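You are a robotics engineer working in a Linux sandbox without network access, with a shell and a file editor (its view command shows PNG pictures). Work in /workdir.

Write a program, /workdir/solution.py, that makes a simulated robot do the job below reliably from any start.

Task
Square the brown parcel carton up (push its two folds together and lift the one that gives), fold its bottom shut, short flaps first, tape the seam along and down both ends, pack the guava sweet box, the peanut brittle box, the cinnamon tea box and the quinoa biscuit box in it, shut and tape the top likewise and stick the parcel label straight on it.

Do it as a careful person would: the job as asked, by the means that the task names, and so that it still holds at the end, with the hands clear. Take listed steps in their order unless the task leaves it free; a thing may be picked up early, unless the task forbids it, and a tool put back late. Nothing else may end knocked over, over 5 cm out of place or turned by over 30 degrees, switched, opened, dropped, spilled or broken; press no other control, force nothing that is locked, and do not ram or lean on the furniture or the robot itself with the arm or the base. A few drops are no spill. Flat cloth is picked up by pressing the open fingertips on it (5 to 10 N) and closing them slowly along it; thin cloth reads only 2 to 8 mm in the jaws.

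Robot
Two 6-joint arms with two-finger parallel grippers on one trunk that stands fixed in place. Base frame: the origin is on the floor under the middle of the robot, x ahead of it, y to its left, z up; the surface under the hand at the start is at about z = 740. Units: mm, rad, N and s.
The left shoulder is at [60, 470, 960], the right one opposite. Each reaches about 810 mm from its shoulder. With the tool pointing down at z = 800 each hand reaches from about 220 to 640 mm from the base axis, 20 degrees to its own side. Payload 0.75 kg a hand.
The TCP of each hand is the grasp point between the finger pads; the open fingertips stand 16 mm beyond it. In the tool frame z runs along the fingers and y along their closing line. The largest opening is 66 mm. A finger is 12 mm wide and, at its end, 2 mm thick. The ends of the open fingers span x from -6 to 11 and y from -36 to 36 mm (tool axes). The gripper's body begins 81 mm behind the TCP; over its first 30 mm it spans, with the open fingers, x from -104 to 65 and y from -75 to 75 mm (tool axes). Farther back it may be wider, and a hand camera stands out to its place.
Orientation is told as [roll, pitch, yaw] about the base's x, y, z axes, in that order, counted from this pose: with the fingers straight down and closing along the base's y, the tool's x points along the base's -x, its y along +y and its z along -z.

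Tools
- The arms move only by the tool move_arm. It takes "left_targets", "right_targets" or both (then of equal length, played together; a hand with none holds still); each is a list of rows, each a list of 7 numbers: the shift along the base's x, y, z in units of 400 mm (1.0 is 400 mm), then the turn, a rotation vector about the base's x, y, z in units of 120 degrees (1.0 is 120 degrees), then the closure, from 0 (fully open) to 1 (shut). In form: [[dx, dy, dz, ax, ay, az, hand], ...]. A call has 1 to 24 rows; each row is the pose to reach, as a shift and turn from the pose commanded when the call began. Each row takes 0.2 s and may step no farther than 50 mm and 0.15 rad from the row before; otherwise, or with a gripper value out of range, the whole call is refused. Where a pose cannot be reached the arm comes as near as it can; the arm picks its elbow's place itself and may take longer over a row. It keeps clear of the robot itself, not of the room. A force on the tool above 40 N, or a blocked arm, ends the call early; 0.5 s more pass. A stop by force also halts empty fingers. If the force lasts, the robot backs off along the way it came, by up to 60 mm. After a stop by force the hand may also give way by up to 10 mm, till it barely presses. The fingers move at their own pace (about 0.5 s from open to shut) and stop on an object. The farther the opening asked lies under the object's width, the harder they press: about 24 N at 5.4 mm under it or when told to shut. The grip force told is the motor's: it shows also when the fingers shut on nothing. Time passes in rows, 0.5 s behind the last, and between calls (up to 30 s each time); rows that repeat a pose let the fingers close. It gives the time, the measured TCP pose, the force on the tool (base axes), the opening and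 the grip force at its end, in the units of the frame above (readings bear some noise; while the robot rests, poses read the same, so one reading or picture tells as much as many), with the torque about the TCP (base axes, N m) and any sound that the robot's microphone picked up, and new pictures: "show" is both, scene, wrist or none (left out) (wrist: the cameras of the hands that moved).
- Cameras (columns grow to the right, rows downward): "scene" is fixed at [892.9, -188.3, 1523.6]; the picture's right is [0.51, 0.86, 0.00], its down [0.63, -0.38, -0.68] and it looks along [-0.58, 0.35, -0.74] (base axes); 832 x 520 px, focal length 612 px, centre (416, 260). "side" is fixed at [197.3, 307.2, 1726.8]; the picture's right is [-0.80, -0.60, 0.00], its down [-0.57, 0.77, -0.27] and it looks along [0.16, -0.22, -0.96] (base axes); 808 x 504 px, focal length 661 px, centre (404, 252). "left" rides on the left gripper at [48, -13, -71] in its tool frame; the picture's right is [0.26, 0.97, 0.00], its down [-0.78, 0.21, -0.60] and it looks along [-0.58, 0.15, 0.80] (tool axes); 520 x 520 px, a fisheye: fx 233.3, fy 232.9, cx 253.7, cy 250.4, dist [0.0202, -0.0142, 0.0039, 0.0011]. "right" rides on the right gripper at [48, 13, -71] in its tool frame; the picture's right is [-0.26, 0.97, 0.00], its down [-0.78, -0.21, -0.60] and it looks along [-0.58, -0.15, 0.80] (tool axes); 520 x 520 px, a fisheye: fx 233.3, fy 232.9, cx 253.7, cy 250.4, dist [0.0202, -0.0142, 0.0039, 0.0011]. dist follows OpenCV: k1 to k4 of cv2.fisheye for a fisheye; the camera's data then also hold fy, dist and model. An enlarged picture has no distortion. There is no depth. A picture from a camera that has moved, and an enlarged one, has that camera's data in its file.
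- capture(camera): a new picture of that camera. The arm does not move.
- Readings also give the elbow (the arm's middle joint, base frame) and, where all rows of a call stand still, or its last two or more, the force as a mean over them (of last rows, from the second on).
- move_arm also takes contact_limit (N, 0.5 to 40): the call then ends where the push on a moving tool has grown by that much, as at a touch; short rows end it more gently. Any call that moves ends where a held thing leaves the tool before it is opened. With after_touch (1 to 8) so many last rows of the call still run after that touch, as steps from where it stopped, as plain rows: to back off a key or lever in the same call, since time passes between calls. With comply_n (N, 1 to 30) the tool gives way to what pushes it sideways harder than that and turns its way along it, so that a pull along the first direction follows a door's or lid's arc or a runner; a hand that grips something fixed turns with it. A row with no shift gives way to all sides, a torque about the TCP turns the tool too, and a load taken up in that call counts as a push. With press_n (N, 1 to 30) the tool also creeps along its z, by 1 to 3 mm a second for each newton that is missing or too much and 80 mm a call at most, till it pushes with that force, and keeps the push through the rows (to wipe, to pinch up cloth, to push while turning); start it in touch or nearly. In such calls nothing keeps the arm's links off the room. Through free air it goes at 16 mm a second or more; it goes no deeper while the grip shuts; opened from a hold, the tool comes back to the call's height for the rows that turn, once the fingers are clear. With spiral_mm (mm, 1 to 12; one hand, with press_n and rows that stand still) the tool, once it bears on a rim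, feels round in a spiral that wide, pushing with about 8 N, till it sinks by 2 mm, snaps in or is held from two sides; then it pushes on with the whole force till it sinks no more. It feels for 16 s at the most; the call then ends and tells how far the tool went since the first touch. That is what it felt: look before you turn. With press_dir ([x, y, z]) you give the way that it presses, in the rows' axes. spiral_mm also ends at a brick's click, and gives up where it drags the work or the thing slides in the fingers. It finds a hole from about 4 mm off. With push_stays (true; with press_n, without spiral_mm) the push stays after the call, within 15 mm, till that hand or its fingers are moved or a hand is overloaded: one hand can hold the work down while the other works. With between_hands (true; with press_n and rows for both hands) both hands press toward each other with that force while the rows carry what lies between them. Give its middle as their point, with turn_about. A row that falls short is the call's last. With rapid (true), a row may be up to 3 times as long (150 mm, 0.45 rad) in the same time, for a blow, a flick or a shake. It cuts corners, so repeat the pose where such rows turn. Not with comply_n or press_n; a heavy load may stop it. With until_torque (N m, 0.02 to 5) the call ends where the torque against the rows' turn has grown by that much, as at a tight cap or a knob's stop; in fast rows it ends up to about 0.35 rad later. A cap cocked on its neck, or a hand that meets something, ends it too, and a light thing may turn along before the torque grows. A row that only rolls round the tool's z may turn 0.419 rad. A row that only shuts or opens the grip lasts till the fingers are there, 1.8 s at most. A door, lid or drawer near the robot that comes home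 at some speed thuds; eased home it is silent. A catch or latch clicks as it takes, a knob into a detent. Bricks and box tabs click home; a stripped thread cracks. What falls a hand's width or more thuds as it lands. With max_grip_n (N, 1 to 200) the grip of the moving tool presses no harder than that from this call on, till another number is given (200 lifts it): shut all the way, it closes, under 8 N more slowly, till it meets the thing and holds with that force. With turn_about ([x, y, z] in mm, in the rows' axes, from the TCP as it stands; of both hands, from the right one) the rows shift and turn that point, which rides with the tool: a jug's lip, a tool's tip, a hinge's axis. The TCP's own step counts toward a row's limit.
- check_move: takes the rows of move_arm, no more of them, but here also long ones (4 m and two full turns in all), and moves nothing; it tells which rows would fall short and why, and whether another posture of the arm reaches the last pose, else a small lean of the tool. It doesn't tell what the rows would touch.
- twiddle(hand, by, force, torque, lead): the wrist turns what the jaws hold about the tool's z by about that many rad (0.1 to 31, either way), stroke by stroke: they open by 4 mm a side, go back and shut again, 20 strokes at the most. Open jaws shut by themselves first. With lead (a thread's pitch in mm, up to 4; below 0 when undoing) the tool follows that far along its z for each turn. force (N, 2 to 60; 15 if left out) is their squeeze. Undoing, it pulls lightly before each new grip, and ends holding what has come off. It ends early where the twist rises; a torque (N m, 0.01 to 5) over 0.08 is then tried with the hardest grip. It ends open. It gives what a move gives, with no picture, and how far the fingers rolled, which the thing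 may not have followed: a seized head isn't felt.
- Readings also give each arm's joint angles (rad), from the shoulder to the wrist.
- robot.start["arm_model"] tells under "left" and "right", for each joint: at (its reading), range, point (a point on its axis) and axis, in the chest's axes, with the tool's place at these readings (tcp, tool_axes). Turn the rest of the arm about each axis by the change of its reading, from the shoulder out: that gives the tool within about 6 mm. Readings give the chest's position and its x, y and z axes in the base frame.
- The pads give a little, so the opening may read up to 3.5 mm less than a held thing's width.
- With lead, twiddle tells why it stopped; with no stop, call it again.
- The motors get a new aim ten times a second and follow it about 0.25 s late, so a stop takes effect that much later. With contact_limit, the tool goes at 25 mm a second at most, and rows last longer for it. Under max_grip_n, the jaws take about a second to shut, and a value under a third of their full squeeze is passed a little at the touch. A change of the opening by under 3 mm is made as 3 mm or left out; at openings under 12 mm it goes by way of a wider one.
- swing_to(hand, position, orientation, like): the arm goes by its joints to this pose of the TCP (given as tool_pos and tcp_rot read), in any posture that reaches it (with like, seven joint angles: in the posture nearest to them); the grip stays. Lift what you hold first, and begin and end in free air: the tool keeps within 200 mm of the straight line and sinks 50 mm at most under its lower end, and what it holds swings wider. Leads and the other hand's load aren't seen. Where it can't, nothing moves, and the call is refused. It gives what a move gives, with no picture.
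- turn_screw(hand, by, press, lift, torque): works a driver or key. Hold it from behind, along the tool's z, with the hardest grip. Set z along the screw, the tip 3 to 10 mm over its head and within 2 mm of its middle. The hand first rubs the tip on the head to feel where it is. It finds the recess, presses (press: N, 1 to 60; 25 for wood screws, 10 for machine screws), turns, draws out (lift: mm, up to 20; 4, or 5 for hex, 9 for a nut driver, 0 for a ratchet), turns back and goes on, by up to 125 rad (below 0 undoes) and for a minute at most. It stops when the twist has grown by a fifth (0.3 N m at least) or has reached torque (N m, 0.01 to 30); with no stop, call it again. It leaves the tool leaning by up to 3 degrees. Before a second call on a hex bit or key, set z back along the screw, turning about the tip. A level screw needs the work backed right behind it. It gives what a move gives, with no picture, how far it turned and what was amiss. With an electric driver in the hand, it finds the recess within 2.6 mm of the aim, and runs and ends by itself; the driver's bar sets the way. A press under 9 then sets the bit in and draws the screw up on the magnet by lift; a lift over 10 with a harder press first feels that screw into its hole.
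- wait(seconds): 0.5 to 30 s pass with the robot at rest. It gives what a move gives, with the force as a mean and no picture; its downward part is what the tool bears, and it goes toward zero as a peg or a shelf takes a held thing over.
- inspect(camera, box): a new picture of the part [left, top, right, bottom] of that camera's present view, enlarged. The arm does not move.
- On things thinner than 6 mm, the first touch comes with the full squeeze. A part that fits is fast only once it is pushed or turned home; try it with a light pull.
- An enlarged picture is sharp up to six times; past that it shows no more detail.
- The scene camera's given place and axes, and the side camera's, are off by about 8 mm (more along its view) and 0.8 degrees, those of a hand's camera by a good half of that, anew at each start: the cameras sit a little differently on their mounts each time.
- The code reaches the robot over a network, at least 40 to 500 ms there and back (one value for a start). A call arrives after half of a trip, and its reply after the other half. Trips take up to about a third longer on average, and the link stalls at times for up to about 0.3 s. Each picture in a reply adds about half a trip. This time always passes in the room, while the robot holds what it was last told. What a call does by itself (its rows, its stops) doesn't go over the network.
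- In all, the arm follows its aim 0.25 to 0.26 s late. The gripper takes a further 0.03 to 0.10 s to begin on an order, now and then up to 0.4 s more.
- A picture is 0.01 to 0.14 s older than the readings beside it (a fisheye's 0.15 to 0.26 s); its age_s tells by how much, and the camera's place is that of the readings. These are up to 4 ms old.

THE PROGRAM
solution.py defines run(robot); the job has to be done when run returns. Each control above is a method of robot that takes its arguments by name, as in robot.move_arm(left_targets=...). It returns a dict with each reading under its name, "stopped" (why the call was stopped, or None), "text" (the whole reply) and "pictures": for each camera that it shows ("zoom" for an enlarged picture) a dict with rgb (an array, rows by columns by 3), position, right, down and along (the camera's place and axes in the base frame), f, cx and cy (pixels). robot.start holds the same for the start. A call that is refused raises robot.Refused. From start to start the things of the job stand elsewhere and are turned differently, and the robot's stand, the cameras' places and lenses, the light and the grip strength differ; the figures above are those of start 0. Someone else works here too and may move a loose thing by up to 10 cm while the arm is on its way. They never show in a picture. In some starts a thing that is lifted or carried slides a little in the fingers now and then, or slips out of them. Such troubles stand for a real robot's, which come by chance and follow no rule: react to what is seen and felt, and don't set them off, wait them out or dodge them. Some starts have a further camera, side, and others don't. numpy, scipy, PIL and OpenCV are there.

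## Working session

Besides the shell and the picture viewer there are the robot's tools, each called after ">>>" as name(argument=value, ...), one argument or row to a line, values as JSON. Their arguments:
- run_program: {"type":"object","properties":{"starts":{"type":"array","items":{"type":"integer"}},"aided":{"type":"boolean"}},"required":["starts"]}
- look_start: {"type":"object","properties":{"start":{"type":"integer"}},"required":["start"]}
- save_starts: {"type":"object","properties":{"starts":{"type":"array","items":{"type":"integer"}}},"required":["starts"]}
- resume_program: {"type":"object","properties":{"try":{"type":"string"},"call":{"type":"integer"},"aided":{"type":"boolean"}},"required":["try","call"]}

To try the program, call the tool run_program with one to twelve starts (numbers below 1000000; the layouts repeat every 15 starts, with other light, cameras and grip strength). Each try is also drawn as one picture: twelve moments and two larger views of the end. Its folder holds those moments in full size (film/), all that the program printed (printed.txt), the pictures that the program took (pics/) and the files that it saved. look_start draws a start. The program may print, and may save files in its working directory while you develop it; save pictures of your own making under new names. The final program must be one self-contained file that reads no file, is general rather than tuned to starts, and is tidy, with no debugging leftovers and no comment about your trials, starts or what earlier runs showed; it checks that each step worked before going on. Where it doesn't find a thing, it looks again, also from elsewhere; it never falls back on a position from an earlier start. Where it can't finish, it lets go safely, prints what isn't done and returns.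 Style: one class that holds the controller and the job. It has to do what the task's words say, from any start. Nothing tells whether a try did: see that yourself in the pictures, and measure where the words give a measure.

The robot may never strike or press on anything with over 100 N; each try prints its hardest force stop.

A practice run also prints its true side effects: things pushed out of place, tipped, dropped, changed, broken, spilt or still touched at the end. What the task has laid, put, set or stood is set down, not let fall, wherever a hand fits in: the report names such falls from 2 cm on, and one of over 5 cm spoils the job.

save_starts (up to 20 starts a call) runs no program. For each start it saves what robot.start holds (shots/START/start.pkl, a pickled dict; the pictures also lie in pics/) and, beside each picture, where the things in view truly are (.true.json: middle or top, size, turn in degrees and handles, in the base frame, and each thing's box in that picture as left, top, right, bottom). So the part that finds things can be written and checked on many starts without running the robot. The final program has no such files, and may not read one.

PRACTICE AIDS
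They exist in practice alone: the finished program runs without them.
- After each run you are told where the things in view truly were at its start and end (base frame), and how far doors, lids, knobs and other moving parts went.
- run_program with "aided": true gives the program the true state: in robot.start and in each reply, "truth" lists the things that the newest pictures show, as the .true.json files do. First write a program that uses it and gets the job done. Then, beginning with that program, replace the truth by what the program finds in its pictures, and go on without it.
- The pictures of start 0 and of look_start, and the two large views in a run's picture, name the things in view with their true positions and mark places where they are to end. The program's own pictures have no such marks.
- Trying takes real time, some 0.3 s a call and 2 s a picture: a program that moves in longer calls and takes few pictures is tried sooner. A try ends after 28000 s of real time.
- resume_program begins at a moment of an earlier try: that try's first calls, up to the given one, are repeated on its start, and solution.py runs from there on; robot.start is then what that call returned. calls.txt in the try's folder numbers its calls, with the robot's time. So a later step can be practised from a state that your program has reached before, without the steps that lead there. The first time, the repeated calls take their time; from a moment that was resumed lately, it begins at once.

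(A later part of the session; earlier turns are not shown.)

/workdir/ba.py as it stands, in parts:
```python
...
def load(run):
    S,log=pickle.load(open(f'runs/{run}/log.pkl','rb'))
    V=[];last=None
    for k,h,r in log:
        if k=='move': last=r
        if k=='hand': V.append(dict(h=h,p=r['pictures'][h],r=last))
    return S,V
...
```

View /workdir/v/a.png

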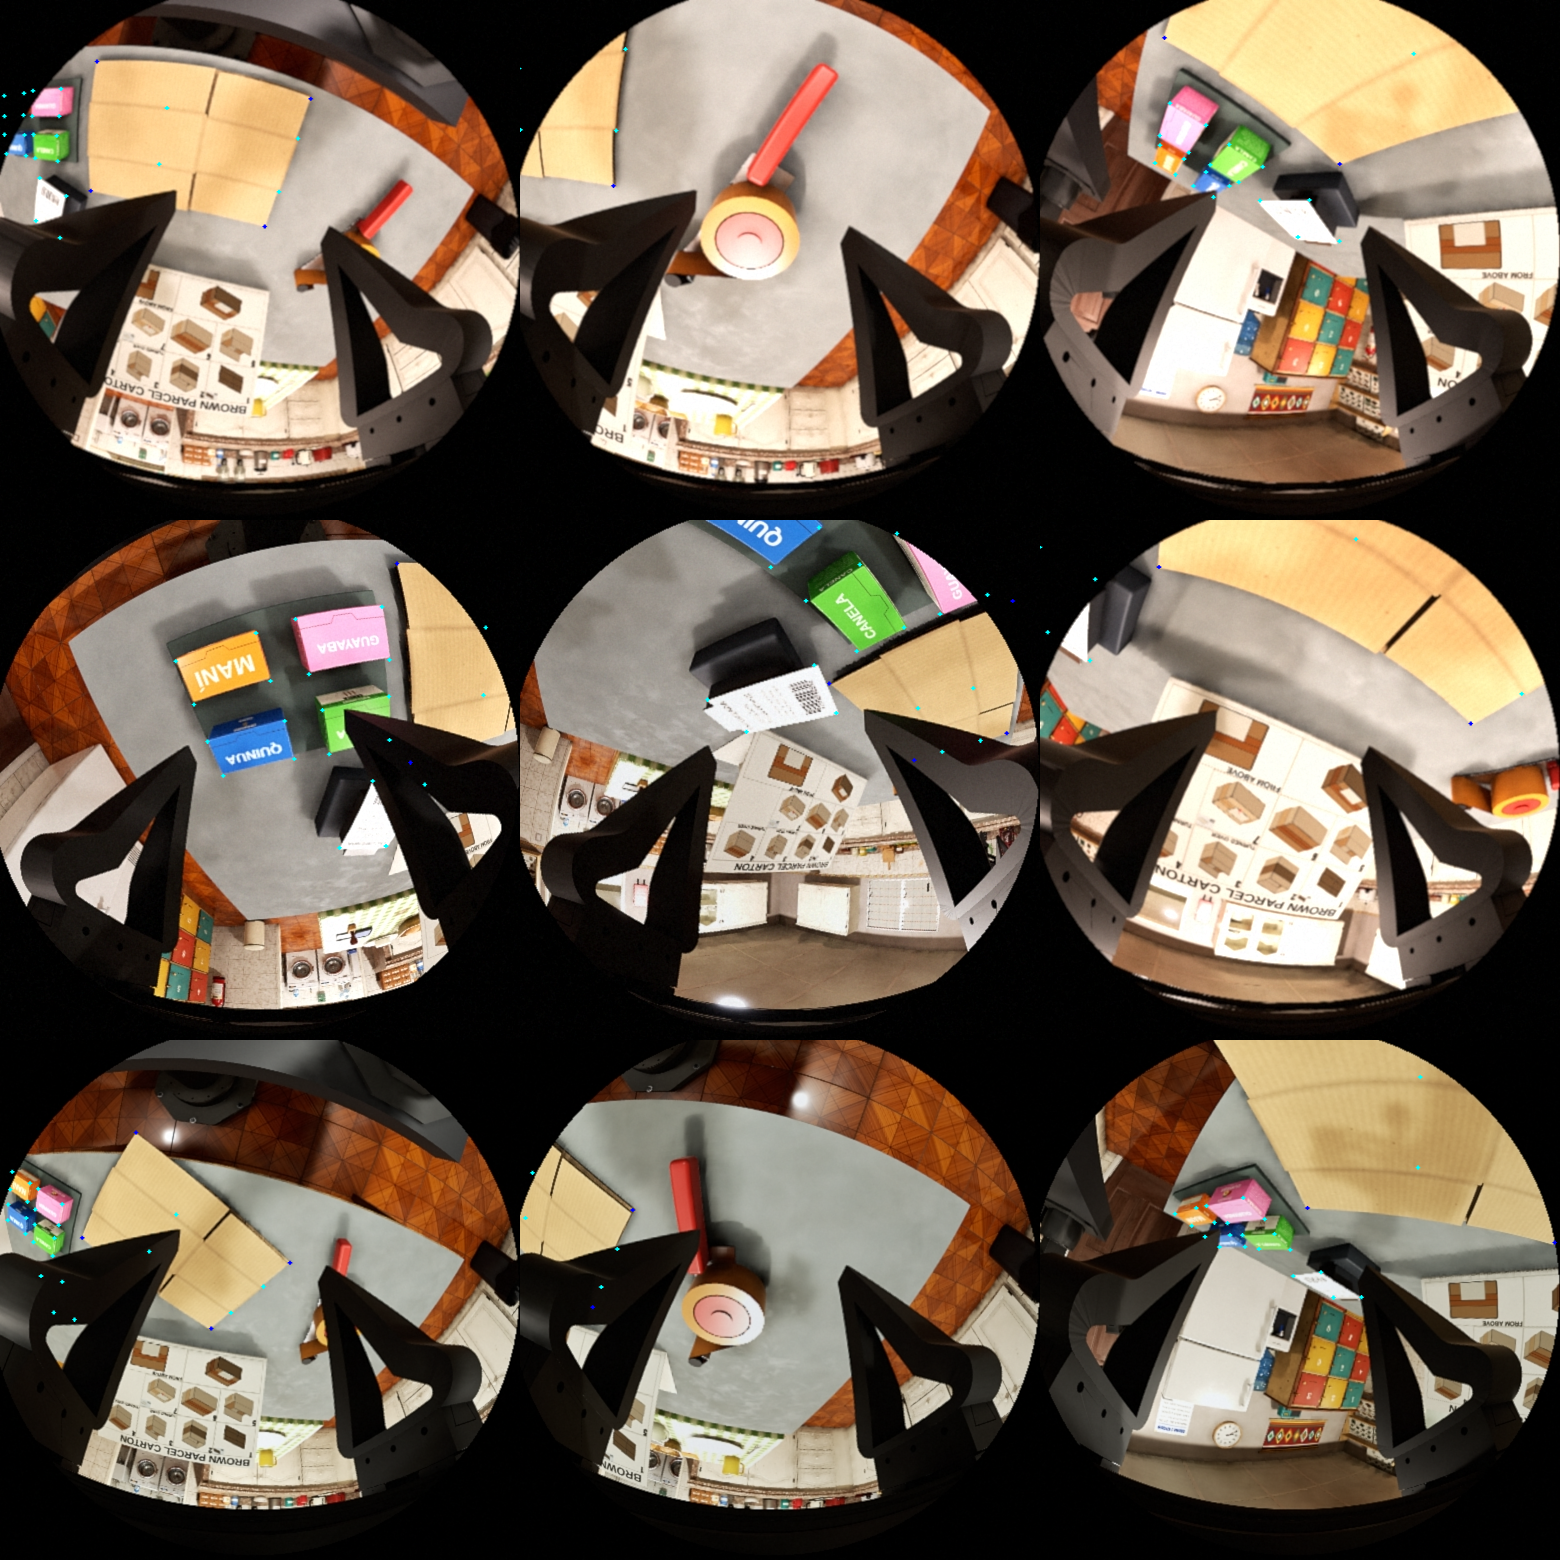

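```bash
cd /workdir; ls; cat src/00_head.py; cat src/10_control.py
```

```text
__pycache__
ba.py
build.py
cal.pkl
dev.py
dv.py
fitk.py
fitk2.py
fitm.py
getcal.py
job.py
kin.py
mont.py
pics
runs
shots
solution.py
src
start0
topmap.py
v
"""Square, tape, pack, close and label a parcel carton with two arms.

Lengths are mm, forces N and angles rad unless a name or a docstring says degrees.
A pose is a pair (position, rotation matrix) in the base frame.
"""
from collections import namedtuple

import cv2
import numpy as np
from scipy import ndimage
from scipy.optimize import least_squares
from scipy.spatial.transform import Rotation

HANDS = ("left", "right")
X, Y, Z = np.eye(3)
DOWN = np.diag([-1.0, 1.0, -1.0])
TABLE = 740.0

# Arm: link lengths, joint ranges and the stiffness of the joint servos (N mm / rad).
UPPER_ARM = np.array([59.55, 0.0, 300.0])
FOREARM, HAND_LENGTH, FINGERTIP = 300.0, 199.8, 16.0
JOINT_RANGE = np.array([[-3.05, 3.05], [-1.81, 1.22], [0.04, 3.10],
                        [-3.05, 3.05], [-1.83, 2.19], [-3.05, 3.05]])
STIFFNESS = np.array([150.0, 330.0, 220.0, 40.0, 100.0, 40.0]) * 1e3
OPEN, SHUT = 0.0, 1.0

Step = namedtuple("Step", "p R grip push joints", defaults=(None,) * 5)
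Step.__doc__ = """A waypoint of one hand. None keeps the last value; push is the force that the hand is
to exert there; with joints (True or a posture) the way there is straight in joint space."""


class Trouble(Exception):
    """A step of the job has not worked and cannot be repeated."""


def vec(*values):
    return np.array(values, float)


def unit(v):
    v = np.asarray(v, float)
    return v / np.linalg.norm(v, axis=-1, keepdims=True)


def turn(axis, degrees):
    return Rotation.from_rotvec(unit(axis) * np.radians(degrees)).as_matrix()


def rotvec(R):
    return Rotation.from_matrix(R).as_rotvec()


def from_rotvec(v):
    return Rotation.from_rotvec(v).as_matrix()


def heading(degrees):
    return vec(np.cos(np.radians(degrees)), np.sin(np.radians(degrees)), 0.0)


def bearing(v):
    return float(np.degrees(np.arctan2(v[1], v[0])))


def wrap(degrees, period=360.0):
    return (degrees + period / 2) % period - period / 2


def leaning(toward, degrees):
    """The direction that leans from straight down toward a level direction."""
    return unit(toward) * np.sin(np.radians(degrees)) - Z * np.cos(np.radians(degrees))


def tool_axes(z, x=None, y=None):
    """The tool orientation with the fingers along z and its x or y as near as can be to the one given."""
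    z = unit(z)
    if x is not None:
        x = unit(x - z * (z @ x))
        return np.stack([x, np.cross(z, x), z], 1)
    y = unit(y - z * (z @ y))
    return np.stack([np.cross(y, z), y, z], 1)


def about(axis, angle):
    c, s = np.cos(angle), np.sin(angle)
    R = np.eye(3)
    i, j = (axis + 1) % 3, (axis + 2) % 3
    R[i, i], R[i, j], R[j, i], R[j, j] = c, -s, s, c
    return R


def side_of(hand):
    return -1.0 if hand == "left" else 1.0


def shoulder(hand):
    return vec(60.0, -470.0 * side_of(hand), 960.0)


def arm_chain(hand, q):
    """Points on and directions of the six joint axes, and the tool's pose."""
    s = side_of(hand)
    waist = about(2, s * q[0])
    elbow = shoulder(hand) + waist @ about(1, q[1]) @ UPPER_ARM
    fore = waist @ about(1, q[1] + q[2] - np.pi / 2)
    wrist = elbow + FOREARM * fore[:, 0]
    rolled = fore @ about(0, s * q[3])
    last = rolled @ about(1, q[4]) @ about(0, s * q[5])
    points = np.array([shoulder(hand), shoulder(hand), elbow, wrist, wrist, wrist])
    axes = np.array([s * Z, waist[:, 1], waist[:, 1], s * fore[:, 0], rolled[:, 1], s * last[:, 0]])
    return points, axes, wrist + HAND_LENGTH * last[:, 0], last @ about(1, np.pi / 2)


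def forward(hand, q):
    return arm_chain(hand, q)[2:]


def jacobian(hand, q):
    points, axes, p, _ = arm_chain(hand, q)
    return np.vstack([np.cross(axes, p - points).T, axes.T])


def inverse(hand, p, R, near=None):
    """Elbow-up joint angles for a pose (nearest to a posture, else with the least forearm roll)."""
    s = side_of(hand)
    w = p - HAND_LENGTH * R[:, 2] - shoulder(hand)
    upper, reach = np.linalg.norm(UPPER_ARM), np.linalg.norm(w)
    if not 60 < reach < upper + FOREARM - 0.2:
        return None
    offset = np.arctan2(UPPER_ARM[0], UPPER_ARM[2])
    waist = np.arctan2(w[1], w[0])
    lift = (np.arctan2(np.hypot(w[0], w[1]), w[2]) - offset
            - np.arccos((upper ** 2 + reach ** 2 - FOREARM ** 2) / (2 * upper * reach)))
    bend = np.pi + offset - np.arccos((upper ** 2 + FOREARM ** 2 - reach ** 2) / (2 * upper * FOREARM))
    M = (about(2, waist) @ about(1, lift + bend - np.pi / 2)).T @ R @ about(1, -np.pi / 2)
    postures = []
    for f in (1, -1):
        q = vec(s * waist, lift, bend, s * np.arctan2(f * M[1, 0], -f * M[2, 0]),
                f * np.arccos(np.clip(M[0, 0], -1, 1)), s * np.arctan2(f * M[0, 1], f * M[0, 2]))
        if near is not None:
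            q[[3, 5]] += 2 * np.pi * np.round((near - q)[[3, 5]] / (2 * np.pi))
        postures.append(q)
    return min(postures, key=lambda q: abs(q[3]) if near is None else np.abs(q - near).sum())


def within_range(q, margin=0.0):
    return q is not None and bool(np.all(q > JOINT_RANGE[:, 0] + margin) and np.all(q < JOINT_RANGE[:, 1] - margin))


def project(view, points):
    """Pixel coordinates (pixel middles at whole numbers) of points in a view."""
    d = (np.asarray(points, float) - view["p"]) @ view["R"]
    if view["dist"] is None:
        scale = 1 / np.maximum(d[..., 2], 1e-6)
    else:
        r = np.hypot(d[..., 0], d[..., 1]) + 1e-9
        angle = np.arctan2(r, d[..., 2])
        scale = angle * np.polyval([*view["dist"][::-1], 1.0], np.minimum(angle, 1.7) ** 2) / r
    return view["centre"] + view["focal"] * d[..., :2] * scale[..., None]


def camera_rays(view, pixels):
    """Unit rays through pixels, in the camera's own axes."""
    m = (np.asarray(pixels, float) - view["centre"]) / view["focal"]
    if view["dist"] is None:
        return unit(np.concatenate([m, np.ones_like(m[..., :1])], -1))
    r = np.linalg.norm(m, axis=-1, keepdims=True) + 1e-9
    angle = r
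    for _ in range(8):
        angle = r / np.polyval([*view["dist"][::-1], 1.0], angle ** 2)
    return np.concatenate([np.sin(angle) * m / r, np.cos(angle)], -1)


class ParcelPacker:
    def __init__(self, robot):
        self.robot = robot
        self.reading = robot.start
        self.zero = {h: np.zeros(6) for h in HANDS}
        self.mount = {h: np.zeros(6) for h in HANDS}
        self.grip = {h: OPEN for h in HANDS}
        self.push = {h: np.zeros(3) for h in HANDS}
        self.slack = {h: np.zeros(6) for h in HANDS}
        self.trim = {h: np.zeros(6) for h in HANDS}
        self.aim = {h: self.joints(h) for h in HANDS}
        self.command = {h: self.read_pose(h) for h in HANDS}
        self.synced = {h: False for h in HANDS}

    # ------------------------------------------------------------------ readings

    def call(self, name, **arguments):
        reply = getattr(self.robot, name)(**arguments)
        if "left_tool_pos" in reply:
            self.reading = reply
        return reply

    def read_pose(self, hand):
        angles = self.reading[hand + "_tcp_rot"]
        return vec(*self.reading[hand + "_tool_pos"]), Rotation.from_euler("xyz", angles).as_matrix() @ DOWN

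    def read_joints(self, hand):
        q = vec(*self.reading[hand + "_joint angles"])[[0, 1, 3, 4, 5, 6]]
        for _ in range(2):
            p, R = forward(hand, q)
            told_p, told_R = self.read_pose(hand)
            J = jacobian(hand, q) * vec(1, 1, 1, 200, 200, 200)[:, None]
            gap = np.r_[told_p - p, 200 * rotvec(told_R @ R.T)]
            q = q + np.linalg.solve(J.T @ J + 400 * np.eye(6), J.T @ gap)
        return q

    def joints(self, hand):
        return self.read_joints(hand) + self.zero[hand]

    def pose(self, hand):
        """Where the tool truly is."""
        return forward(hand, self.joints(hand))

    def aimed(self, hand):
        """Where the tool was last sent."""
        return forward(hand, self.aim[hand])

    def force(self, hand):
        return vec(*self.reading[hand + "_wrist_force"])

    def width(self, hand):
        return self.reading[hand + "_grip_width"]

    # ------------------------------------------------------------------ motion

    def motor_aim(self, hand, q, slack, push):
        """The motor angles that bring the joints to q against sag, friction and a force on the tool."""
        points = arm_chain(hand, q)[0]
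        reach = np.hypot(*(points[3] - points[0])[:2])
        friction = vec(0.002, 0.003 + 2.5e-5 * reach, 0.008, 0.003, 0.005, 0.003)
        sag = vec(0.0, friction[1], 0.009, 0.0, 0.0, 0.0)
        give = jacobian(hand, q)[:3].T @ push / STIFFNESS
        return q - self.zero[hand] - sag + friction * slack + give + self.trim[hand]

    def trace(self, hand, q, step, fractions):
        """The postures at some fractions of the way from q to a waypoint; None if one is out of reach."""
        p0, R0 = forward(hand, q)
        p1 = p0 if step.p is None else step.p
        R1 = R0 if step.R is None else step.R
        if step.joints is not None:
            goal = inverse(hand, p1, R1) if step.joints is True else step.joints
            return [q + (goal - q) * f for f in fractions] if within_range(goal) else None
        spin, way = rotvec(R1 @ R0.T), []
        for f in fractions:
            q = inverse(hand, p0 + (p1 - p0) * f, from_rotvec(spin * f) @ R0, q)
            if not within_range(q):
                return None
            way.append(q)
        return way

    def plan(self, paths, pace, spin):
        """Cuts the waypoints of one or both hands into rows of (posture, grip, push)."""
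        rows = {h: [(self.aim[h], self.grip[h], self.push[h])] for h in paths}
        for i in range(max(map(len, paths.values()))):
            steps = {h: path[i] if i < len(path) else Step() for h, path in paths.items()}
            count = 1
            for h, step in steps.items():
                q, _, push = rows[h][-1]
                way = self.trace(h, q, step, np.linspace(0, 1, 9))
                if way is None:
                    raise Trouble(f"the {h} hand cannot reach {np.round(step.p if step.p is not None else 0)}")
                for a, b in zip(way, way[1:]):
                    (pa, Ra), (pb, Rb) = forward(h, a), forward(h, b)
                    count = max(count, 8 * np.linalg.norm(pb - pa) / pace, 8 * np.abs(b - a).max() / 0.25,
                                8 * np.linalg.norm(rotvec(Rb @ Ra.T)) / spin)
                if step.push is not None:
                    count = max(count, np.linalg.norm(step.push - push) / 4)
            fractions = np.linspace(0, 1, int(np.ceil(count - 1e-3)) + 1)[1:]
            for h, step in steps.items():
                q, grip, push = rows[h][-1]
                way = self.trace(h, q, step, fractions)
                if way is None:
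                    raise Trouble(f"the {h} hand cannot follow its way")
                end = push if step.push is None else step.push
                rows[h] += [(q, grip if step.grip is None else step.grip, push + (end - push) * f)
                            for q, f in zip(way, fractions)]
        return {h: r[1:] for h, r in rows.items()}

    def move(self, left=None, right=None, pace=30.0, spin=0.11, dwell=0, **options):
        """Moves along waypoints at pace mm and spin rad a row. Tells whether the end was reached."""
        paths = {h: [p] if isinstance(p, Step) else list(p) for h, p in zip(HANDS, (left, right)) if p is not None}
        rows = self.plan(paths, pace, spin)
        rows = {h: r + r[-1:] * dwell for h, r in rows.items()}
        total = len(next(iter(rows.values())))
        size = int(np.ceil(total / np.ceil(total / 22)))
        return all(self.play({h: r[i:i + size] for h, r in rows.items()}, options) for i in range(0, total, size))

    def play(self, rows, options):
        targets, ends = {}, {}
        for h, path in rows.items():
            (p0, R0), q0, slack = self.command[h], self.aim[h], self.slack[h]
            last_p, last_R = p0, R0
            targets[h + "_targets"] = []
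            for q, grip, push in path:
                slack, q0 = np.clip(slack + (q - q0) / 0.003, -1, 1), q
                p, R = forward(h, self.motor_aim(h, q, slack, push))
                shift, spin = p - last_p, rotvec(R @ last_R.T)
                last_p = last_p + shift * min(1.0, 49 / (np.linalg.norm(shift) + 1e-9))
                last_R = from_rotvec(spin * min(1.0, 0.147 / (np.linalg.norm(spin) + 1e-9))) @ last_R
                targets[h + "_targets"].append(
                    [*map(float, (last_p - p0) / 400), *map(float, rotvec(last_R @ R0.T) / np.radians(120)), float(grip)])
            ends[h] = (last_p, last_R), slack
        reply = self.call("move_arm", **targets, **options)
        reached = not reply["stopped"] and "out of reach" not in reply["text"]
        for h, path in rows.items():
            self.aim[h], self.grip[h], self.push[h] = path[-1]
            self.command[h], self.slack[h] = ends[h]
            if not reached:
                self.aim[h], self.push[h] = self.joints(h), np.zeros(3)
                self.command[h], self.synced[h] = self.read_pose(h), False
        return reached

    def sync(self, hand):
        """In free air: makes the robot's commanded pose known exactly."""
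        if self.synced[hand]:
            return
        q = self.motor_aim(hand, self.aim[hand], self.slack[hand], np.zeros(3))
        p, R = forward(hand, q)
        try:
            self.call("swing_to", hand=hand, position=p.tolist(), like=np.insert(q, 2, 0.0).tolist(),
                      orientation=Rotation.from_matrix(R @ DOWN).as_euler("xyz").tolist())
        except self.robot.Refused:
            return
        self.command[hand], self.synced[hand] = (p, R), True

    # ------------------------------------------------------------------ cameras

    def look(self, hand):
        """A picture of a hand's camera, placed where that camera truly is."""
        picture = self.call("capture", camera=hand)["pictures"][hand]
        p, R = self.read_pose(hand)
        u, _, vt = np.linalg.svd(np.stack([picture[k] for k in ("right", "down", "along")], 1))
        view = dict(hand=hand, rgb=picture["rgb"], q=self.read_joints(hand),
                    on_tool=(R.T @ (picture["position"] - p), R.T @ u @ vt),
                    focal=vec(picture["f"], picture["fy"]), centre=vec(picture["cx"], picture["cy"]) - 0.5,
                    dist=list(picture["dist"]))
        return self.place(view)

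    def place(self, view):
        p, R = forward(view["hand"], view["q"] + self.zero[view["hand"]])
        mount = self.mount[view["hand"]]
        view["tool"] = p, R
        view["p"] = p + R @ (view["on_tool"][0] + mount[:3])
        view["R"] = R @ from_rotvec(mount[3:]) @ view["on_tool"][1]
        return view

    def calibrate(self, views):
        """Fits the joints' zero points and the cameras' mounts to the features that the views share."""
        sift, found = cv2.SIFT_create(1800, contrastThreshold=0.02), []
        for view in views:
            grey = cv2.resize(cv2.cvtColor(view["rgb"], cv2.COLOR_RGB2GRAY), None, fx=2, fy=2,
                              interpolation=cv2.INTER_CUBIC)
            keys, marks = sift.detectAndCompute(grey, None)
            pixels = (np.array([k.pt for k in keys]) - 0.75) / 2
            found.append((pixels, camera_rays(view, pixels), np.sqrt(marks / marks.sum(1, keepdims=True))))
        first, second, rays_a, rays_b = [], [], [], []
        for i, (pixels, rays, marks) in enumerate(found):
            for j, (pixels_j, rays_j, marks_j) in enumerate(found[:i]):
                if np.linalg.norm(views[i]["p"] - views[j]["p"]) < 25:
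                    continue
                likeness = marks @ marks_j.T
                best = likeness.argmax(1)
                gaps = np.sqrt(np.maximum(2 - 2 * np.partition(likeness, -2, axis=1)[:, -2:], 1e-6))
                good = np.flatnonzero((gaps[:, 1] < 0.75 * gaps[:, 0])
                                      & (likeness.argmax(0)[best] == np.arange(len(best)))
                                      & (np.linalg.norm(pixels - pixels_j[best], axis=1) > 4))
                first += [i] * len(good)
                second += [j] * len(good)
                rays_a.append(rays[good])
                rays_b.append(rays_j[best[good]])
        rays_a, rays_b, first, second = np.vstack(rays_a), np.vstack(rays_b), np.array(first), np.array(second)
        spread = np.tile(np.r_[np.radians([0.4, 0.4, 0.4, 2, 2, 2]), 3, 3, 3, np.radians([0.4, 0.4, 0.4])], 2)

        def misfit(x):
            for h, part in zip(HANDS, (x * spread).reshape(2, 12)):
                self.zero[h], self.mount[h] = part[:6], part[6:]
            places, axes = (np.array([self.place(v)[k] for v in views]) for k in "pR")
            a = np.einsum("nij,nj->ni", axes[first], rays_a)
            b = np.einsum("nij,nj->ni", axes[second], rays_b)
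            base = unit(places[second] - places[first])
            na, nb = np.cross(base, a), np.cross(base, b)
            return (na * b).sum(1) / np.sqrt((na ** 2).sum(1) + (nb ** 2).sum(1) + 1e-4)

        x = np.zeros(24)
        for scale in (0.06, 0.04, 0.03, 0.02, 0.015, 0.01, 0.007, 0.005, 0.003, 0.002, 0.002, 0.002, 0.002):
            r = misfit(x)
            J = np.stack([(misfit(x + 1e-3 * e) - r) / 1e-3 for e in np.eye(24)], 1)
            weight = 0.3 / (1 + (r / scale) ** 2) ** 2 / scale ** 2
            x = x - np.linalg.solve(J.T @ (J * weight[:, None]) + np.eye(24), J.T @ (weight * r) + x)
        return int((np.abs(misfit(x)) < 0.003).sum())
```

```bash
cd /workdir; cat src/20_survey.py; cat dv.py; cat getcal.py; cat build.py; cat solution.py; ls runs
```

```text
    # ------------------------------------------------------------------ survey

    def tour(self):
        """Looks at the table with both hands from many sides and calibrates on those pictures."""
        self.move(*(Step(self.pose(h)[0] * vec(1, 1, 0) + 1040 * Z) for h in HANDS))
        for h in HANDS:
            self.sync(h)
        # x, y, z, lean (degrees), the way it leans, and the hand's turn about the upright
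        stations = {
            "left": [(330, 330, 1060, 0, 0, 0), (400, 600, 930, 0, 0, 0), (330, 560, 960, 35, -70, -40),
                     (420, 430, 930, 25, 180, -100), (470, 280, 900, 20, -60, -130), (400, 150, 920, 40, -70, -60),
                     (480, 200, 900, 30, 0, 10), (440, 380, 920, 25, 80, 80), (340, 250, 1000, 10, 180, 30)],
            "right": [(330, -260, 1040, 0, 0, 0), (350, -130, 920, 0, 0, 0), (440, -100, 930, 35, 40, 60),
                      (480, -200, 900, 20, 100, 130), (400, -280, 900, 30, 90, 90), (330, -330, 930, 20, 180, 30),
                      (450, -260, 900, 25, -40, -50), (400, -180, 900, 15, 180, -20), (330, -200, 1000, 15, 60, 40)]}
        views = []
        for pair in zip(*stations.values()):
            self.move(*(Step(vec(x, y, z), turn(np.cross(heading(way), Z), lean) @ turn(Z, spin) @ DOWN, joints=True)
                        for x, y, z, lean, way, spin in pair), dwell=2)
            views += [self.look(h) for h in HANDS]
        matches = self.calibrate(views)
        for h in HANDS:
            self.aim[h] = self.aim[h] + self.zero[h]
        return views, matches

import sys,time,pickle,os,glob,copy
sys.path.insert(0,'/workdir')
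from job import *
from PIL import Image
np.set_printoptions(precision=1,suppress=True,linewidth=220)
SKIP=('robot','t0','log','T','reading','ncall','verbose')
def start_key(s): return tuple(np.round(s['pictures']['scene']['position']).astype(int))
class D(ParcelPacker):
    """dev wrapper: logging, checkpoints, truth"""
    def __init__(s,robot,ck=None):
        s.log=[]; s.t0=time.time(); s.T={}; s.ncall=0; s.verbose=True
        if ck is None:
            super().__init__(robot); s.cams={c:{k:v for k,v in p.items() if k!='rgb'}|{'shape':p['rgb'].shape} for c,p in robot.start['pictures'].items() if c in('scene','side')}; s.key=start_key(robot.start)
        else:
            st=pickle.load(open(f'/workdir/runs/{ck}.ck','rb')); s.robot=robot
            s.__dict__.update(st)
            if 'left_tool_pos' in robot.start: s.reading=robot.start
        s.note(robot.start)
    def note(s,r):
        for t in r.get('truth') or []: s.T[t['name'].replace('brown parcel carton','c').strip()]=t
    def call(s,name,**a):
        r=super().call(name,**a); s.ncall+=1; s.note(r)
        if r.get('stopped') or 'out of reach' in r.get('text',''):
            print('  !!',s.ncall,[l[:170] for l in r['text'].split('\n') if 'stopped' in l or 'reach' in l])
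        for l in r.get('text','').split('\n'):
            if 'sound' in l or 'hear' in l: print('  sound',s.ncall,l)
        return r
    def play(s,rows,options):
        ok=super().play(rows,options)
        s.log.append(dict(n=s.ncall,ok=ok,hands=list(rows),reading={k:v for k,v in s.reading.items() if k not in('pictures','text','truth')},
            **{k:copy.deepcopy(getattr(s,k)) for k in('aim','command','slack','push','synced','zero')}))
        return ok
    def ck(s,name):
        pickle.dump({k:v for k,v in s.__dict__.items() if k not in('robot','t0','log','verbose')}|{'reading':{k:v for k,v in s.reading.items() if k!='pictures'}},open(f'{name}.ck','wb'))
        pickle.dump(s.log,open('moves.pkl','wb'))
        print('CK',name,'call',s.ncall)
    def cached(s):
        """calibration of this start from an earlier tour"""
        s.zero,s.mount=pickle.load(open('/workdir/cal.pkl','rb'))[s.key]
        for h in HANDS: s.aim[h]=s.joints(h); s.sync(h)
    def rep(s,tag,hs=HANDS):
        o=f"{tag} #{s.ncall} t={s.reading['clock']:.0f}/{time.time()-s.t0:.0f}"
        for h in hs:
            p,R=s.pose(h); c,Rc=s.aimed(h)
            o+=f" |{h[0]} {p} e={p-c} er={np.degrees(rotvec(R@Rc.T))} F={s.force(h)} w={s.width(h)}"
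        print(o)
    def see(s,name,P=None,size=280,cams=('scene','side')):
        for c in cams:
            if c in HANDS or P is None: p=s.call('capture',camera=c)['pictures'][c]
            else:
                p=s.cams[c]; d=np.asarray(P,float)-p['position']; z=d@p['along']; u=(p['cx']+p['f']*(d@p['right'])/z,p['cy']+p['f']*(d@p['down'])/z); h=size*p['f']/z; hh,ww=p['shape'][:2]
                p=s.call('inspect',camera=c,box=[int(max(0,u[0]-h)),int(max(0,u[1]-h*.62)),int(min(ww,u[0]+h)),int(min(hh,u[1]+h*.62))])['pictures']['zoom']
            Image.fromarray(p['rgb']).save(f'{name}_{c}.png')
        s.ang(name)
    def ang(s,tag):
        g=lambda k:('%.0f'%s.T[k]['now'] if k in s.T else '?')
        c=s.T.get('c',{}); i=s.T.get('c inside',{})
        if s.T: print(f"{tag}: wall {g('c left wall')}/{g('c right wall')}",*[e+' '+','.join(w[0].upper()+g(f'c {w} {e} flap') for w in('left','right','front','back')) for e in('bottom','top')],'c',c.get('centre'),c.get('yaw'),c.get('tilt'),'in',i.get('top'),i.get('yaw'))
import glob,pickle,os,sys
from job import *
from PIL import Image
np.set_printoptions(precision=2,suppress=True,linewidth=220)
cal={}
for f in sorted(glob.glob('runs/*/views.pkl')):
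    key,zero,mount,views,T=pickle.load(open(f,'rb')); cal[key]=(zero,mount)
    if len(sys.argv)>1 and sys.argv[1] in f:
        print(f,*[f"{np.degrees(zero[h])} {mount[h][:3]} {np.degrees(mount[h][3:])}" for h in HANDS],sep='\n   ')
pickle.dump(cal,open('cal.pkl','wb'))
import glob,sys
s=''.join(open(f).read() for f in sorted(glob.glob('/workdir/src/*.py')))
open('/workdir/job.py','w').write(s)
import sys; sys.path.insert(0,'/workdir')
from dv import *
def run(robot):
    d=D(robot); views,m=d.tour(); d.rep('end'); print(m); d.ck('tour')
    pickle.dump((d.key,d.zero,d.mount,views,d.T),open('views.pkl','wb'))
002_start4
003_start0
003_start1
003_start5
004_start1
005_start11
006_start11
007_start11
008_start11
009_start1
009_start11
010_start11
011_start0
011_start11
011_start5
011_start8
```

View /workdir/start0/pics/000_scene.png

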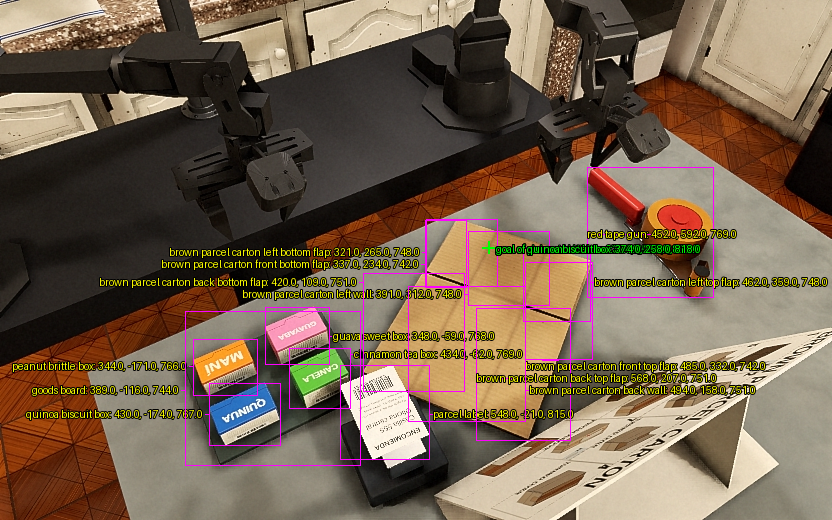

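View /workdir/start0/pics/000_side.png

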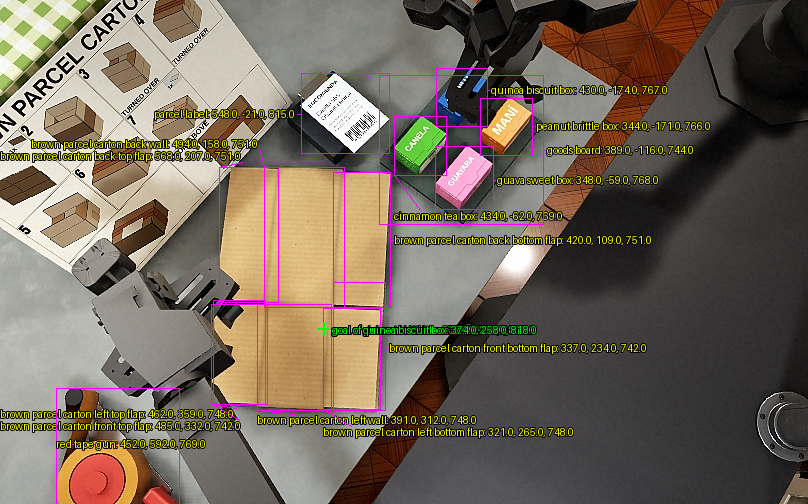

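```bash
cd /workdir; ls v | head -80; ls shots/0 shots/0/*; cat shots/11/pics/*scene*.true.json 2>/dev/null | python3 -c "
import json,sys
for t in json.load(sys.stdin): print(t)
" | cut -c1-420
```

```text
a.png
b.png
m0.png
m1.png
m2.png
top.png
shots/0/start.pkl

shots/0:
pics
start.pkl

shots/0/pics:
000_left.json
000_left.png
000_left.true.json
000_right.json
000_right.png
000_right.true.json
000_scene.json
000_scene.png
000_scene.true.json
000_side.json
000_side.png
000_side.true.json
time_s
things
```

```bash
cd /workdir; python3 -c "
import json,sys
d=json.load(open('shots/0/pics/000_scene.true.json'))
for t in d['things']: print({k:v for k,v in t.items() if k!='box'})
" | cut -c1-520; cat runs/011_start0/printed.txt | tail -40 | cut -c1-400
```

```text
{'name': 'guava sweet box', 'centre': [348.0, -59.0, 768.0], 'size': [80.0, 50.0, 38.0], 'yaw': -92.0, 'tilt': 0, 'foot_top_z': [749.0, 787.0]}
{'name': 'brown parcel carton inside', 'top': [374.0, 258.0, 818.0], 'size': [208.0, 138.0], 'yaw': -56.0}
{'name': 'peanut brittle box', 'centre': [344.0, -171.0, 766.0], 'size': [75.0, 45.0, 35.0], 'yaw': -92.0, 'tilt': 0, 'foot_top_z': [749.0, 784.0]}
{'name': 'cinnamon tea box', 'centre': [434.0, -62.0, 769.0], 'size': [70.0, 50.0, 40.0], 'yaw': -92.0, 'tilt': 0, 'foot_top_z': [749.0, 789.0]}
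{'name': 'quinoa biscuit box', 'centre': [430.0, -174.0, 767.0], 'size': [80.0, 45.0, 36.0], 'yaw': -92.0, 'tilt': 0, 'foot_top_z': [749.0, 785.0]}
{'name': 'parcel label', 'centre': [548.0, -21.0, 815.0], 'size': [76.0, 114.0, 0.0], 'yaw': -96.0, 'tilt': 0, 'foot_top_z': [814.0, 816.0]}
{'name': 'brown parcel carton left top flap', 'centre': [462.0, 359.0, 748.0], 'handles': [[487.0, 376.0, 748.0]], 'moves': 'turns', 'axis': [-0.55, 0.83, -0.03], 'pivot': [430.0, 338.0, 748.0], 'now': 0.0, 'shut_open': [90.0, 0.0]}
{'name': 'brown parcel carton left wall', 'centre': [391.0, 312.0, 748.0], 'moves': 'turns', 'axis': [-0.83, -0.55, 0.0], 'pivot': [433.0, 250.0, 749.0], 'now': 2.0, 'shut_open': [90.0, 0.0]}
{'name': 'brown parcel carton front top flap', 'centre': [485.0, 332.0, 742.0], 'handles': [[509.0, 349.0, 742.0]], 'moves': 'turns', 'axis': [0.55, -0.83, 0.0], 'pivot': [453.0, 311.0, 742.0], 'now': 0.0, 'shut_open': [90.0, 0.0]}
{'name': 'goods board', 'centre': [389.0, -116.0, 744.0], 'size': [220.0, 170.0, 9.0], 'yaw': -92.0, 'tilt': 0, 'foot_top_z': [740.0, 749.0]}
{'name': 'brown parcel carton left bottom flap', 'centre': [321.0, 265.0, 748.0], 'handles': [[309.0, 228.0, 749.0]], 'moves': 'turns', 'axis': [0.55, -0.83, 0.03], 'pivot': [352.0, 286.0, 748.0], 'now': 0.0, 'shut_open': [90.0, 0.0]}
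{'name': 'brown parcel carton front bottom flap', 'centre': [337.0, 234.0, 742.0], 'handles': [[292.0, 247.0, 742.0]], 'moves': 'turns', 'axis': [-0.55, 0.83, 0.0], 'pivot': [369.0, 255.0, 742.0], 'now': 0.0, 'shut_open': [90.0, 0.0]}
{'name': 'brown parcel carton back top flap', 'centre': [568.0, 207.0, 751.0], 'handles': [[593.0, 224.0, 751.0]], 'moves': 'turns', 'axis': [-0.55, 0.83, 0.0], 'pivot': [536.0, 186.0, 751.0], 'now': 0.0, 'shut_open': [90.0, 0.0]}
{'name': 'brown parcel carton back wall', 'centre': [494.0, 158.0, 751.0], 'moves': 'turns', 'axis': [-0.83, -0.55, 0.0], 'pivot': [555.0, 67.0, 749.0], 'now': 178.0, 'shut_open': [90.0, 0.0]}
{'name': 'red tape gun', 'centre': [452.0, 592.0, 769.0], 'size': [307.0, 125.0, 58.0], 'yaw': -2.0, 'tilt': 0, 'foot_top_z': [740.0, 798.0], 'handles': [[358.0, 577.0, 769.0]]}
{'name': 'brown parcel carton back bottom flap', 'centre': [420.0, 109.0, 751.0], 'handles': [[415.0, 63.0, 751.0]], 'moves': 'turns', 'axis': [0.55, -0.83, 0.0], 'pivot': [452.0, 130.0, 751.0], 'now': 0.0, 'shut_open': [90.0, 0.0]}
end #30 t=47/60 |l [338.  255.9 999.4] e=[ 0.7 -1.5  0.1] er=[-0.1  0.  -0.1] F=[ 1.2 -0.4 -2.3] w=66.0 |r [ 331.7 -201.   998.2] e=[ 0.9  0.1 -0.5] er=[-0.2 -0.1 -0.1] F=[4.1 3.5 0.9] w=66.0
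2027
CK tour call 30
```

```bash
cd /workdir; python3 -c "
import json,sys,glob
for s in range(15):
    T={}
    for f in glob.glob(f'shots/{s}/pics/*.true.json'):
        for t in json.load(open(f))['things']: T[t['name']]=t
    def g(n):
        t=T.get(n)
        if not t: return '?'
        c=t.get('centre') or t.get('top')
        return '(%d,%d,%d)'%(c[0],c[1],t.get('yaw',0))
    print(s,'c',g('brown parcel carton'),'gun',g('red tape gun'),'board',g('goods board'),'label',g('parcel label'),[g(n) for n in ('guava sweet box','peanut brittle box','cinnamon tea box','quinoa biscuit box')])
"
```

```text
0 c ? gun (452,592,-2) board (389,-116,-92) label (548,-21,-96) ['(348,-59,-92)', '(344,-171,-92)', '(434,-62,-92)', '(430,-174,-92)']
1 c ? gun ? board ? label (562,5,-102) ['(366,4,-104)', '(340,-105,-104)', '(450,-17,-104)', '(424,-126,-104)']
2 c (387,307,-94) gun ? board (395,-103,-91) label (536,-27,-91) ['(353,-47,-91)', '(352,-159,-91)', '(439,-47,-91)', '(438,-159,-91)']
3 c (495,248,-102) gun ? board (446,-201,-88) label (618,-75,-117) ['(401,-147,-88)', '(405,-259,-88)', '(487,-143,-88)', '(491,-255,-88)']
4 c ? gun (501,618,3) board (409,-72,-84) label (576,3,-82) ['(361,-20,-84)', '(372,-132,-84)', '(446,-12,-84)', '(457,-123,-84)']
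5 c ? gun ? board (371,-65,81) label (544,32,-77) ['(405,-127,81)', '(423,-16,81)', '(320,-113,81)', '(338,-3,81)']
6 c (367,319,-59) gun (465,584,3) board ? label (529,-78,-90) ['(309,-248,11)', '(419,-227,11)', '(293,-163,11)', '(403,-142,11)']
7 c (375,266,-52) gun ? board (346,-196,72) label (526,-71,-81) ['(370,-262,72)', '(404,-155,72)', '(288,-236,72)', '(322,-129,72)']
8 c (523,269,-120) gun ? board (449,-149,-111) label (646,-82,-88) ['(429,-81,-111)', '(389,-186,-111)', '(509,-112,-111)', '(469,-217,-111)']
9 c (466,259,-86) gun ? board (412,-140,86) label (584,-68,-90) ['(451,-200,86)', '(459,-88,86)', '(365,-193,86)', '(373,-81,86)']
10 c ? gun ? board ? label (624,-91,-74) ['(415,-50,-85)', '(425,-162,-85)', '(501,-43,-85)', '(510,-154,-85)']
11 c (372,294,-88) gun ? board (373,-109,-89) label (533,-31,-110) ['(328,-54,-89)', '(331,-166,-89)', '(414,-52,-89)', '(417,-164,-89)']
12 c (528,316,-97) gun ? board (450,-116,104) label (650,-76,-75) ['(505,-161,104)', '(478,-52,104)', '(421,-181,104)', '(395,-72,104)']
13 c ? gun ? board (406,-253,88) label (593,-101,-84) ['(447,-311,88)', '(451,-199,88)', '(361,-308,88)', '(365,-196,88)']
14 c (427,264,-88) gun ? board (381,-144,95) label (597,-66,-67) ['(429,-196,95)', '(419,-84,95)', '(343,-203,95)', '(333,-92,95)']
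```

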